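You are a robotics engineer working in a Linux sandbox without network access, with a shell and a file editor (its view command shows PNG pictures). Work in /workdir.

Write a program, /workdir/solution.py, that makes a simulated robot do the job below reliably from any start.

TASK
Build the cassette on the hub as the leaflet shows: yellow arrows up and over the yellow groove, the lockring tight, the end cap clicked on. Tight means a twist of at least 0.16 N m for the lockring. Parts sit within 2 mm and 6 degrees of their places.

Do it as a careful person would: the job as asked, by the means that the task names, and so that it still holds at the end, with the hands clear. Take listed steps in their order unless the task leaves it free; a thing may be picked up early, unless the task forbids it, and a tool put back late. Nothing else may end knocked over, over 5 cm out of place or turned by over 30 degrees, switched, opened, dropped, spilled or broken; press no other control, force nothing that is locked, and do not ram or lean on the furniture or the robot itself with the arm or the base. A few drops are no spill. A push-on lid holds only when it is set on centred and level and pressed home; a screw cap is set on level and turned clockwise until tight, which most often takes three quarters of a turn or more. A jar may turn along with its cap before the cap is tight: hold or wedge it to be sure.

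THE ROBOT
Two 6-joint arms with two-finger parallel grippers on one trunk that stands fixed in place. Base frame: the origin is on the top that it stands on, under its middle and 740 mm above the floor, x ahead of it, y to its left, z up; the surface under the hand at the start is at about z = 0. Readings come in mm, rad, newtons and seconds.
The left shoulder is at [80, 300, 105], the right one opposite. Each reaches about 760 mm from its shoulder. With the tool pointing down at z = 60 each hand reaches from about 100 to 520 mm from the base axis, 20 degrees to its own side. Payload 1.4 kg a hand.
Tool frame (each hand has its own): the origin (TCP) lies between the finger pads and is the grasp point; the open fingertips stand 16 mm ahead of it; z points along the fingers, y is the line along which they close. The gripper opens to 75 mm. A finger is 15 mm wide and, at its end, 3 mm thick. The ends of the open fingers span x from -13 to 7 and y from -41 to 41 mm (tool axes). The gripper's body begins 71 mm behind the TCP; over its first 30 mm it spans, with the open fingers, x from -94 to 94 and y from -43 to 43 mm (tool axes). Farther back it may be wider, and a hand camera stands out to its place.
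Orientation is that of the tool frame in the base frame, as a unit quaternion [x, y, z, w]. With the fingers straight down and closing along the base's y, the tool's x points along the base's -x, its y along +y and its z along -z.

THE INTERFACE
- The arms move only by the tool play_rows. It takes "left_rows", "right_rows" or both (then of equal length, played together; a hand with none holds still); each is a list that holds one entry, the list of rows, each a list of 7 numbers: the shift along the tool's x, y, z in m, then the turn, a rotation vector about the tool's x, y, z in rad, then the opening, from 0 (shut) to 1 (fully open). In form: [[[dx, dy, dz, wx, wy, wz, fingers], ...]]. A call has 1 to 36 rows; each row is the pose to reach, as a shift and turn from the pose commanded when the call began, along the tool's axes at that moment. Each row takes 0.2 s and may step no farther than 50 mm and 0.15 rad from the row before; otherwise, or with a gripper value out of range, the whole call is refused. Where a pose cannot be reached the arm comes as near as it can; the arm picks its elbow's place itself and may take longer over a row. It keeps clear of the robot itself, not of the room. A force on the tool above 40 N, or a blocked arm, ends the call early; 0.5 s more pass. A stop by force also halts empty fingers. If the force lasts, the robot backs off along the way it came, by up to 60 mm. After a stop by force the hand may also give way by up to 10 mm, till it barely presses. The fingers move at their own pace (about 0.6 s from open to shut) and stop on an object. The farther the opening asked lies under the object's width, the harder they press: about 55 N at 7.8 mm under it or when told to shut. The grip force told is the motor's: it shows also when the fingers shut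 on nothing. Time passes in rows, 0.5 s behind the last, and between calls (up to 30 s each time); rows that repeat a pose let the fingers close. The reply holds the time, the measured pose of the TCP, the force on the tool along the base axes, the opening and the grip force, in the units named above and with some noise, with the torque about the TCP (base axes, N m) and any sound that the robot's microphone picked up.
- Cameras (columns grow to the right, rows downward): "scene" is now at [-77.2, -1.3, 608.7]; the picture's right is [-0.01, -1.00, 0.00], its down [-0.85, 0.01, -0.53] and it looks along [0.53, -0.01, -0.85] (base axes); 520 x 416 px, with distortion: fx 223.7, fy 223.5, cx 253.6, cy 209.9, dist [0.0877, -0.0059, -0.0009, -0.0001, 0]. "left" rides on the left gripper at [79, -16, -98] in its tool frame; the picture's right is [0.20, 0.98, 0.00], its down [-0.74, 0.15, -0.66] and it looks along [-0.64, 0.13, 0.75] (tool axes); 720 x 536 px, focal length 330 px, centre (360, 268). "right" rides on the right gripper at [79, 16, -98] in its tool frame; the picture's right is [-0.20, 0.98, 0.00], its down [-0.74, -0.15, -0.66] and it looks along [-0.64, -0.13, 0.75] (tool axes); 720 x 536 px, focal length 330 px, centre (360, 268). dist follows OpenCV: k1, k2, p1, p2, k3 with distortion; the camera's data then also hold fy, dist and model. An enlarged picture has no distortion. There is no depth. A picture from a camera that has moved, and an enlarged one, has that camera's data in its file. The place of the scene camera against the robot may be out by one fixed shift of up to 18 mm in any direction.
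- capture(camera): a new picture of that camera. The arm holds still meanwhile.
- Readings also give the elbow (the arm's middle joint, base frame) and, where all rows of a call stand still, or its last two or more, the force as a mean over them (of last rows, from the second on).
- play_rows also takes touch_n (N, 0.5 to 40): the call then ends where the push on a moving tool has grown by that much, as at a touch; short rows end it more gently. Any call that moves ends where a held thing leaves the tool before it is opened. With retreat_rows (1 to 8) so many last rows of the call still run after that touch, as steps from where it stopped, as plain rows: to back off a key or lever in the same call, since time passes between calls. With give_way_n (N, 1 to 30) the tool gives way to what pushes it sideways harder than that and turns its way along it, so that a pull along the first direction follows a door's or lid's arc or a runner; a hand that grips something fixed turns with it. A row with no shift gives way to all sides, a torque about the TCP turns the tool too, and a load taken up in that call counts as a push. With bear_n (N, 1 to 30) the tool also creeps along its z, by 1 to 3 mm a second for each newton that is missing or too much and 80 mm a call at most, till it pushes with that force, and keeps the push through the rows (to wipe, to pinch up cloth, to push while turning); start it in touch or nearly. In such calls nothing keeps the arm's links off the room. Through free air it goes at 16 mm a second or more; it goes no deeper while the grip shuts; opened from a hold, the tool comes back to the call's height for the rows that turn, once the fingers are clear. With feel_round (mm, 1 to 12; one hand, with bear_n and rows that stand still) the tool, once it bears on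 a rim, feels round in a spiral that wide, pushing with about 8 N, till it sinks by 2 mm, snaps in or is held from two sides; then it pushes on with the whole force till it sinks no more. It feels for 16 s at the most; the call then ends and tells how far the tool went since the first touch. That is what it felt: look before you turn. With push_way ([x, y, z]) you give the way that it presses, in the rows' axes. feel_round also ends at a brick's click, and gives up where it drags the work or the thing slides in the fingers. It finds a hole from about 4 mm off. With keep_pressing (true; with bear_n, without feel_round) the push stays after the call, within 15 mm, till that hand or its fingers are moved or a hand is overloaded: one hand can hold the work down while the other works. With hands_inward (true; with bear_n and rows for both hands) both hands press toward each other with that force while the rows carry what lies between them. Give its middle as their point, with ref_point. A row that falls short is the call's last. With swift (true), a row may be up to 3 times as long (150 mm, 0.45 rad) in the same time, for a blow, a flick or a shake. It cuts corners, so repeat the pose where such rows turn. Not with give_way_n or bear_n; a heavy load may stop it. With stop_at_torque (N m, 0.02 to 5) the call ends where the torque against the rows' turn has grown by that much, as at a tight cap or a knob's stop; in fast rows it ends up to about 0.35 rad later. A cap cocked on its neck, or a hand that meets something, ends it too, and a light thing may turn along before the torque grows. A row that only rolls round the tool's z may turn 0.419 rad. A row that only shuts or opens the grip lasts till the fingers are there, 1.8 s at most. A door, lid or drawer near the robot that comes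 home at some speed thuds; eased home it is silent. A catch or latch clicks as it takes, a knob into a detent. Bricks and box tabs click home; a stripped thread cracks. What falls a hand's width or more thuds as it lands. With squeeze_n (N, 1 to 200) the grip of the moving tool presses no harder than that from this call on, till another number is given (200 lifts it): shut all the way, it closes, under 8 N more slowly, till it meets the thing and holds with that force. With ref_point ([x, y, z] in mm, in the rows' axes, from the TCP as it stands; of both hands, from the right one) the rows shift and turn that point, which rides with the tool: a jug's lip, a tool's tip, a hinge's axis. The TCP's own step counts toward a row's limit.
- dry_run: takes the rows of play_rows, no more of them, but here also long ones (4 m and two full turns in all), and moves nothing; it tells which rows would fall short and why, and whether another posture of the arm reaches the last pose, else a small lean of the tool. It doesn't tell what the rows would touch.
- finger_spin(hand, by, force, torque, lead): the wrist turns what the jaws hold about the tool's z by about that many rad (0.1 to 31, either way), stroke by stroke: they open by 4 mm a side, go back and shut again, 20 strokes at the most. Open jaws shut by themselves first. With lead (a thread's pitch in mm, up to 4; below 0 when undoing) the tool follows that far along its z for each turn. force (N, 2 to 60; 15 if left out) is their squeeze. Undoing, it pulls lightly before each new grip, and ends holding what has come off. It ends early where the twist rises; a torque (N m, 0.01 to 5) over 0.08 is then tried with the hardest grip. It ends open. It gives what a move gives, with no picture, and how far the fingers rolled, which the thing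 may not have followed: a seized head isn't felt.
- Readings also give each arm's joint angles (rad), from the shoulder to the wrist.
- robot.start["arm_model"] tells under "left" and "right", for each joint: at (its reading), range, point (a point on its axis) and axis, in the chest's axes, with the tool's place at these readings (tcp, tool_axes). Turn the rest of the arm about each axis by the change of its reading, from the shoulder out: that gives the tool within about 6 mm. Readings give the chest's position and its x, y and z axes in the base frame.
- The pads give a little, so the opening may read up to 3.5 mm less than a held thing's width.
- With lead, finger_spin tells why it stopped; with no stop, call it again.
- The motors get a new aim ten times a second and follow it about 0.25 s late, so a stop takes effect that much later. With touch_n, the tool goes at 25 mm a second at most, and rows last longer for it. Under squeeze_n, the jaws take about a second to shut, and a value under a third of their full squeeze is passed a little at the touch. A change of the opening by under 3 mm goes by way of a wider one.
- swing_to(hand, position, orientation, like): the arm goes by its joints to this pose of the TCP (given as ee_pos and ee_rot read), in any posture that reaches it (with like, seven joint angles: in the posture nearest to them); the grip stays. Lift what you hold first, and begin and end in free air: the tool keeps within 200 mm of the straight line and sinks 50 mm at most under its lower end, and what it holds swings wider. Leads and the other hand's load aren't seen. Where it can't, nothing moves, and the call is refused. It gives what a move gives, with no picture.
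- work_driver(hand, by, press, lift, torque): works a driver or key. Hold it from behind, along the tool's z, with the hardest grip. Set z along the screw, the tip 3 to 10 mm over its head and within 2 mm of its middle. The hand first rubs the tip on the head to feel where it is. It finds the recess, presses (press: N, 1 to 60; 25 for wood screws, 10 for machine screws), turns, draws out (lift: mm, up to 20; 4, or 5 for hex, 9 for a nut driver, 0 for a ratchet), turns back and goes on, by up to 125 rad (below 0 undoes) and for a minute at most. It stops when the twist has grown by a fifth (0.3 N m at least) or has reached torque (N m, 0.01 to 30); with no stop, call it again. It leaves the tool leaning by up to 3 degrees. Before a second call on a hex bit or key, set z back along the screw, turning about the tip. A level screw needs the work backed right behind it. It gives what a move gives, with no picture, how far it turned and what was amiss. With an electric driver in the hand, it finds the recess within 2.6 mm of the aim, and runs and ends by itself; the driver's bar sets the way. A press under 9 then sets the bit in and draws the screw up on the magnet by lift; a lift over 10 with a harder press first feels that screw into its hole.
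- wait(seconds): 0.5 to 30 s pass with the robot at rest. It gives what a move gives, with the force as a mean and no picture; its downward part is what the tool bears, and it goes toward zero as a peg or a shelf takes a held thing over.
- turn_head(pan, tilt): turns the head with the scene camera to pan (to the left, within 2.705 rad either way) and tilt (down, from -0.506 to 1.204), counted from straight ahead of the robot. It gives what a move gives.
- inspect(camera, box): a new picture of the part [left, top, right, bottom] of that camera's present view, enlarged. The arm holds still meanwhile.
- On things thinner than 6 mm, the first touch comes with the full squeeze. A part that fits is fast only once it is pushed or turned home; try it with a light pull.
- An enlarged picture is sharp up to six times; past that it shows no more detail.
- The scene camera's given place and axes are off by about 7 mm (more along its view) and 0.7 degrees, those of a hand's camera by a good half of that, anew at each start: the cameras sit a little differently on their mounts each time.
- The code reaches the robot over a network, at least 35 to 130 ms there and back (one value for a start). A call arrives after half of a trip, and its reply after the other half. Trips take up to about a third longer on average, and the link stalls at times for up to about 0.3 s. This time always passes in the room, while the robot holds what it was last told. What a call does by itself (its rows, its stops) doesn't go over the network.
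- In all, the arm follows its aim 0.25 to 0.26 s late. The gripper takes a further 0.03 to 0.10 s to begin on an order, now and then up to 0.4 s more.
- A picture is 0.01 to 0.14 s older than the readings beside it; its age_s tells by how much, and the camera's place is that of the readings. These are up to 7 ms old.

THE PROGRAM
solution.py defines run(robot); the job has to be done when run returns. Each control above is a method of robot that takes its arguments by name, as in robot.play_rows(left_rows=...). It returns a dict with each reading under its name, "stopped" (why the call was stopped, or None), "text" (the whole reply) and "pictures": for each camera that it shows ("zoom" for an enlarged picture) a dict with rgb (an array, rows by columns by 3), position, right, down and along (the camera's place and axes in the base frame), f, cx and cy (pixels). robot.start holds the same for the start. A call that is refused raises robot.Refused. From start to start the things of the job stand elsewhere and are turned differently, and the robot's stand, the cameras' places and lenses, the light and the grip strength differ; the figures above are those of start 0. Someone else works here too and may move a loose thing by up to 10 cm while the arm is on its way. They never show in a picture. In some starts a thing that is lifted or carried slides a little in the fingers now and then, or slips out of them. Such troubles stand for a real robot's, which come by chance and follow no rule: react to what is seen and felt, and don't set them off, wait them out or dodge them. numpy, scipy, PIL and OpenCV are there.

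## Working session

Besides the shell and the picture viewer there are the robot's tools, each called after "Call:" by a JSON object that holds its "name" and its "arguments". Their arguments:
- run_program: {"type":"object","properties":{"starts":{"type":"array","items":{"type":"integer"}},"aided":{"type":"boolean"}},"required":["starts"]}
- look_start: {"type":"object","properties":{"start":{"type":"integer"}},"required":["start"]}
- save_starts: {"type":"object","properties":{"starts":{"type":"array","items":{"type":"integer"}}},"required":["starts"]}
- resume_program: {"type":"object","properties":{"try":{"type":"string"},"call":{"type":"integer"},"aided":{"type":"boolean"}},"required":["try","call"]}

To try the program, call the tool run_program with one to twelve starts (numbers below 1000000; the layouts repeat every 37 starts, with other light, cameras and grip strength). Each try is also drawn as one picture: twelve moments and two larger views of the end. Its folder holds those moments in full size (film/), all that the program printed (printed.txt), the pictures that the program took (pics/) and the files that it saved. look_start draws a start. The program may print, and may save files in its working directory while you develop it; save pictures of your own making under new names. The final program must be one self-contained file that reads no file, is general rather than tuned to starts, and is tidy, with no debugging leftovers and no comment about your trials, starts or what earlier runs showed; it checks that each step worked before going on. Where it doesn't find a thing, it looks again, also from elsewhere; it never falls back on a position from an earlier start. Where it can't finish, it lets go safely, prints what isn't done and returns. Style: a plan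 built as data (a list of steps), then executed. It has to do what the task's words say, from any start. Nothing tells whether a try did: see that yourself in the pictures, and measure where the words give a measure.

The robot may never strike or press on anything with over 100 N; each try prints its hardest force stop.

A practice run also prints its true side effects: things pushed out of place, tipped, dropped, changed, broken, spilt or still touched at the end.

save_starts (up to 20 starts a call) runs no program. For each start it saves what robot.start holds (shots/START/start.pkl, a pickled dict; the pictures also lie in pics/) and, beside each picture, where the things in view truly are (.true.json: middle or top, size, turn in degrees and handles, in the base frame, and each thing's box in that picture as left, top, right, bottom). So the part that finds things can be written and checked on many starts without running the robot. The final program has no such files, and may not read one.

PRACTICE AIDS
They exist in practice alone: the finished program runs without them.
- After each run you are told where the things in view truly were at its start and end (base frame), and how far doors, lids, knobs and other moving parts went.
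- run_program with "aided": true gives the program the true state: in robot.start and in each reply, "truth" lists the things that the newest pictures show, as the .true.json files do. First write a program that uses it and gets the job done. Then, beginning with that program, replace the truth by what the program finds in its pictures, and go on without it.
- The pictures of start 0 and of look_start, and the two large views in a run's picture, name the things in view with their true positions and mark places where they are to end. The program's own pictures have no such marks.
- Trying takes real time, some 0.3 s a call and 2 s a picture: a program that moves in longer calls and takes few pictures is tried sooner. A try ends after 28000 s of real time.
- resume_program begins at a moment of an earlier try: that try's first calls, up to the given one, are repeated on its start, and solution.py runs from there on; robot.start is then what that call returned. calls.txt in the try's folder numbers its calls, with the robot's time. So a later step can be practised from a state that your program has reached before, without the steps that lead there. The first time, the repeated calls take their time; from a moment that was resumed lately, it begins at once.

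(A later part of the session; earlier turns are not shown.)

```bash
cd /workdir; ls; cat resume.txt; wc -l src/*.py; cat x9.py
```

```text
G.pkl
aik.py
ba1.py
build.py
dev.py
devlog.py
eng.py
f1.py
f2.py
f3.py
f4.py
fake.py
fm.npy
g1.py
g2.py
g3.py
lib0.py
load.py
mont.py
old
pics
r1.py
r2.py
resume.txt
runs
shots
sm.py
solution.py
src
start0
sub.py
t.py
t2.py
t3.py
t4.py
t5.py
top.py
x1.py
x2.py
x3.py
x4.py
x5.py
x6.py
x7.py
x8.py
x9.py
022_start1/ck107.pkl
   198 src/a_math.py
   124 src/b_belief.py
   270 src/c_shapes.py
   218 src/d_vision.py
   200 src/e_arm.py
   172 src/f_cell.py
   111 src/g_survey.py
    68 src/h_grips.py
   348 src/i_handling.py
   155 src/j_stacking.py
   102 src/k_finding.py
    47 src/l_closing.py
  2013 total
class Job(Closing): pass
def clock(): return [c[3]['clock'] for c in SPY.log if 'clock' in c[3]][-1]
def experiment(j):
    for key,frac in(('23',.5),('s1',.4),('21',0),('s2',.75),('19',.85),('s3',0),('15',.3),('14',.5),('s4',.55),('12',.85),('s5',.2),('11',.3)):
        part=j.parts[key]
        try:
            arm,grip=j.fetch(part)
            if j.clearance(arm,arm.solve(j.over_hub(28)@inv(part.value))[0][None])[0]<20: j.other(arm).travel(RESTING)
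            stops=[arm.aim]+[arm.tool.reading_for(q) for q in j.route(arm,arm.solve(j.over_hub(28)@inv(part.value))[0],arm.width)]
            aims=np.vstack([arm.ramp(a,b,42) for a,b in zip(stops,stops[1:])]);n=int(frac*len(aims))
            if n: arm.play(aims[:n])
            print(key,arm.name,'let go at',part.pose()[:3,3]);arm.play(aims[n:],grip.opening+10);arm.held=None;part.lost=True
            print('  ',[l for l in arm.heard.split('\n') if 'heard' in l])
        except Trouble as e: print(key,'TROUBLE',e);part.lost=True
    for a in j.arms: a.travel(RESTING)
    ck(j);S=j.stand.pose();pics=[]
    for p,r in [((0,y,0),240) for y in(0,-330,250)]+[((x,y,0),130) for x in(-130,60) for y in(-300,-100,100,280)]:
        pics.append(j.picture(j.scene,apply(S,p),r));j.fit(pics[-1:],j.fixtures)
    for arm,p in((j.right,(0,-220,0)),(j.right,(-100,-60,0)),(j.left,(-20,200,0)),(j.left,(-120,60,0))):
        j.go(arm,j.viewpoint(arm,apply(S,p),300,(-.2,0,1)),SLIT);j.look_round(arm)
    for a in j.arms: a.travel(RESTING)
    j.picture(j.scene);ck(j)
def run(robot):
    j=resumed(robot);t=time.time()
    try: experiment(j)
    except Trouble as e: print('TROUBLE',e);note('TROUBLE',e)
    finally: finish();print('real',round(time.time()-t),'clock',clock())
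```

Call:
{"name": "resume_program", "arguments": {"try": "022_start1", "call": 107}}

```text
start 1: the program ran to its end; ended at 518 s after 193 calls; force stops 0; side effects: none; picture: runs/025_start1/film.png
truly, at the start (base frame, mm): twenty-five tooth sprocket middle [387.0, 243.0, 61.0], turned 90.0 degrees; cassette spacer middle [256.0, -210.0, 25.0], turned -90.0 degrees; twenty-three tooth sprocket middle [388.0, 128.0, 57.0], turned 90.0 degrees; cassette spacer middle [256.0, -350.0, 25.0], turned -90.0 degrees; twenty-one tooth sprocket middle [333.0, 128.0, 53.0], turned 90.0 degrees; cassette spacer middle [328.0, -140.0, 25.0], turned -90.0 degrees; nineteen tooth sprocket middle [278.0, 243.0, 49.0], turned 90.0 degrees; cassette spacer middle [328.0, -280.0, 25.0], turned -90.0 degrees; seventeen tooth sprocket middle [333.0, 243.0, 44.0], turned 90.0 degrees; cassette spacer middle [400.0, -140.0, 25.0], turned -90.0 degrees; fifteen tooth sprocket middle [278.0, 128.0, 40.0], turned 90.0 degrees; cassette spacer middle [400.0, -280.0, 25.0], turned -90.0 degrees; fourteen tooth sprocket middle [328.0, -210.0, 25.0], turned -122.0 degrees; cassette spacer middle [400.0, -350.0, 25.0], turned -90.0 degrees; thirteen tooth sprocket middle [256.0, -140.0, 25.0], turned -99.0 degrees; twelve tooth sprocket middle [328.0, -350.0, 26.0], turned -76.0 degrees
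truly, at the end (base frame, mm): twenty-five tooth sprocket middle [348.0, -30.0, 107.0], turned -90.0 degrees; cassette spacer middle [256.0, -210.0, 25.0], turned -90.0 degrees; twenty-three tooth sprocket middle [444.0, -74.0, 5.0], turned 22.0 degrees; cassette spacer middle [256.0, -350.0, 25.0], turned -90.0 degrees; twenty-one tooth sprocket middle [301.0, 130.0, 53.0], turned 86.0 degrees; cassette spacer middle [327.0, -140.0, 25.0], turned -90.0 degrees; nineteen tooth sprocket middle [117.0, 101.0, 1.0], turned -74.0 degrees; cassette spacer middle [374.0, -93.0, 11.0], turned 145.0 degrees; seventeen tooth sprocket middle [333.0, 243.0, 44.0], turned 90.0 degrees; cassette spacer middle [366.0, -225.0, 9.0], turned 7.0 degrees; fifteen tooth sprocket middle [277.0, 127.0, 40.0], turned 90.0 degrees; cassette spacer middle [408.0, -211.0, 18.0], turned -89.0 degrees; fourteen tooth sprocket middle [371.0, -91.0, 9.0], turned 87.0 degrees; cassette spacer middle [400.0, -350.0, 25.0], turned -90.0 degrees; thirteen tooth sprocket middle [256.0, -140.0, 25.0], turned -99.0 degrees; twelve tooth sprocket middle [269.0, 24.0, 2.0], turned 152.0 degrees
23 right let go at [454.91 -97.47 232.44]
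   ['heard: thud']
s1 right let go at [ 333.17 -139.29  159.57]
   ['heard: thud']
21 left let go at [338.31 129.65  81.29]
   []
s2 right let go at [376.5 -65.1 241.9]
   ['heard: thud']
19 left let go at [350.95 -21.75 282.49]
   ['heard: thud, thud']
s3 right let go at [ 261.47 -209.37   52.74]
   []
15 TROUBLE the 15-tooth sprocket is not where it was
14 right let go at [386.4  -90.15 220.87]
   ['heard: thud']
s4 right let go at [372.16 -79.9  178.75]
   []
12 right let go at [351.78 -29.32 207.16]
   ['heard: thud']
s5 right let go at [ 419.85 -211.54   93.22]
   []
11 right let go at [ 331.94 -207.53  128.83]
   ['heard: thud']
real 524 clock 518.2
```

```bash
cd /workdir; ls runs/025_start1; ls runs/025_start1/raw | tail -20; ls runs/025_start1/pics | tail -20
```

```text
calls.pkl
calls.txt
ck278.pkl
ck300.pkl
dev.txt
film
film.png
fit
lag.pkl
pics
printed.txt
raw
solution.py
0252.png
0263.png
0264.png
0266.png
0279.png
0280.png
0281.png
0282.png
0283.png
0284.png
0285.png
0286.png
0287.png
0288.png
0289.png
0291.png
0293.png
0295.png
0297.png
0300.png
324_zoom.json
324_zoom.png
325_zoom.json
325_zoom.png
326_zoom.json
326_zoom.png
327_zoom.json
327_zoom.png
328_zoom.json
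328_zoom.png
330_zoom.json
330_zoom.png
332_zoom.json
332_zoom.png
334_zoom.json
334_zoom.png
336_zoom.json
336_zoom.png
340_zoom.json
340_zoom.png
```

View /workdir/runs/025_start1/film.png

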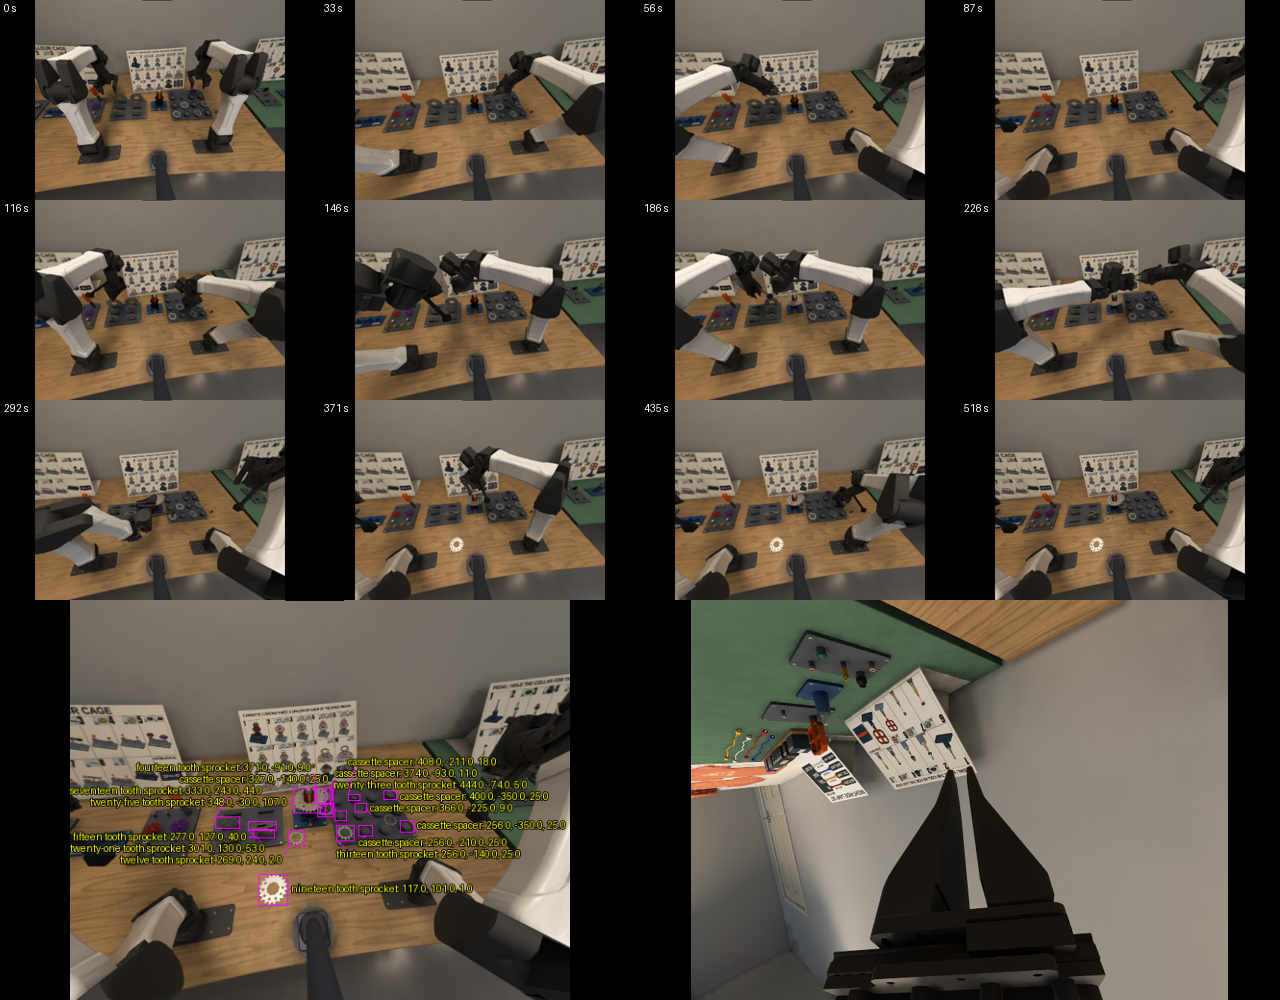

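```bash
cd /workdir; cat src/a_math.py src/b_belief.py
```

```text
"""Builds a cassette on a hub with two soft, roughly calibrated arms.

One Kalman filter holds the errors of the arms and cameras and the places of all things. Every
picture is matched against the outlines of those things and corrects the filter. The job is the
list PLAN at the end of this file. Lengths are in mm, poses are 4 x 4 matrices in the base frame.
"""
import cv2
import numpy as np
from scipy.spatial.transform import Rotation


class Trouble(Exception):
    """A step did not work."""


class Missing(Trouble):
    """A part is not where it was believed to be."""

    def __init__(self, part):
        super().__init__(f"the {part.name} is not where it was")
        self.part = part


class Awkward(Trouble):
    """A part lies so that no hand can take it straight to the hub."""

    def __init__(self, part):
        super().__init__(f"the {part.name} lies awkwardly")
        self.part = part


# ------------------------------------------------------------------------------------ geometry

def frame(position=(0, 0, 0), turn=(0, 0, 0)):
    T = np.eye(4)
    T[:3, :3] = Rotation.from_rotvec(turn).as_matrix()
    T[:3, 3] = position
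    return T


def shift(x, y, z):
    T = np.eye(4)
    T[:3, 3] = x, y, z
    return T


def shifts(x, y, z):
    x, y, z = np.broadcast_arrays(x, y, z)
    poses = np.tile(np.eye(4), x.shape + (1, 1))
    poses[..., :3, 3] = np.stack([x, y, z], -1)
    return poses


def hinge(axis, angle):
    """Turns about one of the coordinate axes, for an array of angles in rad."""
    i, j = (axis + 1) % 3, (axis + 2) % 3
    T = np.zeros(np.shape(angle) + (4, 4))
    T[..., axis, axis] = T[..., 3, 3] = 1
    T[..., i, i] = T[..., j, j] = np.cos(angle)
    T[..., j, i] = np.sin(angle)
    T[..., i, j] = -np.sin(angle)
    return T


def rx(degrees):
    return hinge(0, np.radians(degrees))


def ry(degrees):
    return hinge(1, np.radians(degrees))


def rz(degrees):
    return hinge(2, np.radians(degrees))


def inv(T):
    return np.linalg.inv(T)


def apply(T, points):
    return np.asarray(points, float) @ np.swapaxes(T[..., :3, :3], -1, -2) + (
        T[:3, 3] if T.ndim == 2 else T[..., None, :3, 3])


def offset(A, B):
    """Shift and rotation vector that lead from pose A to pose B, in the axes of A."""
    D = inv(A) @ B
    return np.r_[D[:3, 3], Rotation.from_matrix(D[:3, :3]).as_rotvec()]


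def between(A, B, part):
    d = offset(A, B) * part
    return A @ frame(d[:3], d[3:])


def adjoint(T):
    """Carries a small motion (shift, turn) from the frame T into the frame that T is given in."""
    A = np.zeros((6, 6))
    A[:3, :3] = A[3:, 3:] = T[:3, :3]
    A[:3, 3:] = np.cross(T[:3, 3], T[:3, :3].T).T
    return A


def norm(v):
    return np.linalg.norm(v, axis=-1)


def distances(these, those):
    squares = (these ** 2).sum(-1)[..., None] + (those ** 2).sum(-1) - 2 * these @ those.T
    return np.sqrt(squares.clip(0))


def unit(v):
    return v / np.maximum(norm(v), 1e-9)[..., None]


def wrap(angle, period=360.0):
    return (angle + period / 2) % period - period / 2


def grid(*axes):
    return np.stack(np.meshgrid(*axes, indexing="ij"), -1).reshape(-1, len(axes)).astype(float)


def spread(mm, degrees):
    """Standard deviations of a pose."""
    return np.r_[np.broadcast_to(mm, 3), np.radians(np.broadcast_to(degrees, 3))]


# ---------------------------------------------------------------------------------- kinematics

JOINTS = [0, 1, 3, 4, 5, 6]
LOW = np.array([-2.583, -1.535, 0.035, -1.535, 0.035, -2.059])
HIGH = np.array([3.019, 2.059, 3.054, 1.535, 3.106, 2.059])
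AXES = [2, 1, 1, 1, 2, 0]
REST = np.array([0, 0, np.pi / 2, 0, np.pi / 2, 0])
FLANGE = shift(166.3, 0, -44.05) @ ry(90)
DOWN = ry(180)
MASSES = [(1, 1.2, (0, 0, 132)), (2, 1.0, (125, 0, 50)), (3, 0.45, (60, 0, 0)),
          (4, 0.4, (20, 0, 0)), (5, 0.6, (85, 0, -10))]


def senses(side):
    return np.array([side, 1, 1, 1, -side, side])


def links(side, q):
    """Frames of the six links and of the tool; side is 1 for the right arm and -1 for the left."""
    steps = [(59.8, -300 * side, 0), (20, 0, 105.1), (0, 0, 264), (245, 0, 60), (74, 0, 0), (0, 0, 0)]
    angles = (np.asarray(q) - REST) * senses(side)
    T, frames = np.eye(4), []
    for j, step in enumerate(steps):
        T = T @ shift(*step) @ hinge(AXES[j], angles[..., j])
        frames.append(T)
    return np.stack(frames + [T @ FLANGE], -3)


def forward(side, q):
    return links(side, q)[..., 6, :, :]


def inverse(side, T):
    """Joint angles for tool poses, and their room to limits and singular postures (negative: none)."""
    wrist = (T @ [-44.05, 0, -166.3, 1])[..., :3] - [59.8, -300 * side, 105.1]
    swing = np.arctan2(wrist[..., 1], wrist[..., 0])
    local = hinge(2, -swing) @ T
    pitch = np.arctan2(-local[..., 2, 2], local[..., 0, 2])
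    yaw = np.arccos(np.clip(side * local[..., 1, 2], -1, 1))
    out = norm(wrist[..., :2]) - 20 - 74 * np.cos(pitch)
    up = wrist[..., 2] + 74 * np.sin(pitch)
    upper, lower = 264.0, np.hypot(245, 60)
    cosine = (out ** 2 + up ** 2 - upper ** 2 - lower ** 2) / (2 * upper * lower)
    bend = np.arccos(np.clip(cosine, -1, 1))
    shoulder = np.arctan2(out, up) - np.arctan2(lower * np.sin(bend), upper + lower * np.cos(bend))
    elbow = bend + np.arctan2(60, 245)
    rest = hinge(2, side * (yaw - np.pi / 2)) @ hinge(1, -pitch) @ local @ ry(-90)
    roll = side * np.arctan2(rest[..., 2, 1], rest[..., 1, 1])
    q = np.stack([side * swing, shoulder, elbow, wrap(pitch - shoulder - elbow + np.pi / 2, 2 * np.pi), yaw, roll], -1)
    regular = np.minimum((norm(wrist[..., :2]) - 50) / 200, np.sin(yaw) - 0.2)
    room = np.minimum(np.minimum(q - LOW, HIGH - q).min(-1), np.minimum(bend - 0.25, regular))
    return q, np.where(np.abs(cosine) < 1, room, -1.0)


def joint_motions(side, frames):
    """The small motion (shift at the origin, turn) that a unit turn of each joint makes."""
    axes = frames[np.arange(6), :3, AXES] * senses(side)[:, None]
    return np.vstack([np.cross(frames[:6, :3, 3], axes).T, axes.T])


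def weight_torques(side, q):
    """Rough torques of the arm's own weight on its joints, in N m."""
    frames = links(side, q)
    motions, torques = joint_motions(side, frames), np.zeros(6)
    for link, mass, centre in MASSES:
        rise = motions[2] + np.cross(motions[3:].T, apply(frames[link], centre))[:, 2]
        torques[:link + 1] -= 0.00981 * mass * rise[:link + 1]
    return torques


# -------------------------------------------------------------------------------------- belief

class Belief:
    """The joint covariance of all estimates. The estimates themselves are held by the nodes."""

    def __init__(self):
        self.cover = np.zeros((0, 0))
        self.nodes = []

    def enrol(self, node, sigma):
        known = len(self.cover)
        self.cover = np.pad(self.cover, (0, len(sigma)))
        self.cover[known:, known:] = np.diag(np.square(sigma))
        self.nodes.append(node)
        return slice(known, known + len(sigma))

    def nudge(self, step):
        for node in self.nodes:
            node.nudge(step[node.rows])

    def keep(self):
        return self.cover.copy(), [node.value for node in self.nodes]

    def restore(self, kept):
        self.cover = kept[0].copy()
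        for node, value in zip(self.nodes, kept[1]):
            node.value = value

    def carry(self, rows, law, noise):
        """Replaces some errors by a linear function of all errors plus fresh noise."""
        self.cover[rows] = law @ self.cover
        self.cover[:, rows] = self.cover @ law.T
        self.cover[rows, rows] += np.diag(np.square(noise))

    def measure(self, law, miss, sigma):
        gain = self.cover @ law.T @ np.linalg.inv(law @ self.cover @ law.T + np.diag(np.square(sigma)))
        self.nudge(gain @ miss)
        self.cover -= gain @ law @ self.cover


class Node:
    """A frame whose pose in its parent's frame is estimated."""

    def __init__(self, belief, parent, value, sigma):
        self.belief, self.parent, self.value = belief, parent, value
        self.rows = belief.enrol(self, sigma)

    def pose(self):
        return self.parent.pose() @ self.value if self.parent else self.value

    def motion(self):
        """How the frame moves in the base frame with each of the errors."""
        law = self.parent.motion() if self.parent else np.zeros((6, len(self.belief.cover)))
        law[:, self.rows] += adjoint(self.pose())
        return law

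    def against(self, other):
        """How the frame moves against another one with each of the errors, in its own axes."""
        return adjoint(inv(self.pose())) @ (self.motion() - other.motion())

    def doubt(self, other):
        law = self.against(other)
        return np.sqrt(np.abs(np.diag(law @ self.belief.cover @ law.T)))

    def nudge(self, step):
        if step.any():
            self.value = self.value @ frame(step[:3], step[3:])

    def attach(self, parent, noise):
        """Lets the frame ride with another one from now on."""
        self.belief.carry(self.rows, self.against(parent), noise)
        self.parent, self.value = parent, inv(parent.pose()) @ self.pose()

    def loosen(self, noise):
        self.attach(self.parent, noise)

    def put(self, parent, value, sigma):
        self.belief.carry(self.rows, np.zeros((6, len(self.belief.cover))), sigma)
        self.parent, self.value = parent, value


class Joints(Node):
    """The tool frame of an arm. A true joint angle is its reading plus a fixed offset, a sag
    under the arm's weight and a rest that changes as the arm moves."""

    OFFSET = np.radians([1.5, 1.5, 1.5, 2.5, 2.5, 2.5])
    SAG = np.radians([0, 0.15, 0.2, 0.8, 0.8, 0])
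    REST = np.radians([0.15, 0.15, 0.15, 0.3, 0.3, 0.3])

    def __init__(self, belief, side, q):
        super().__init__(belief, None, np.zeros(18), np.r_[self.OFFSET, self.SAG, self.REST])
        self.side, self.q, self.load = side, q, weight_torques(side, q)

    @staticmethod
    def fade(move):
        return np.exp(-norm(move * [2, 2, 2, 2, 2, 0.4]))

    def moved_to(self, q):
        fade = self.fade(q - self.q)
        rows = slice(self.rows.stop - 6, self.rows.stop)
        self.belief.carry(rows, fade * np.eye(len(self.belief.cover))[rows], self.REST * np.sqrt(1 - fade ** 2))
        self.value = np.r_[self.value[:12], fade * self.value[12:]]
        self.q, self.load = q, weight_torques(self.side, q)

    def true(self):
        return self.q + self.value[:6] + self.value[6:12] * self.load + self.value[12:]

    def reading_for(self, q):
        rest = self.value[12:] * self.fade(q - self.true())
        return q - self.value[:6] - self.value[6:12] * weight_torques(self.side, q - self.value[:6]) - rest

    def pose(self):
        return forward(self.side, self.true())

    def motion(self):
        law = np.zeros((6, len(self.belief.cover)))
        turns = joint_motions(self.side, links(self.side, self.true()))
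        law[:, self.rows] = np.hstack([turns, turns * self.load, turns])
        return law

    def nudge(self, step):
        self.value = self.value + step
```

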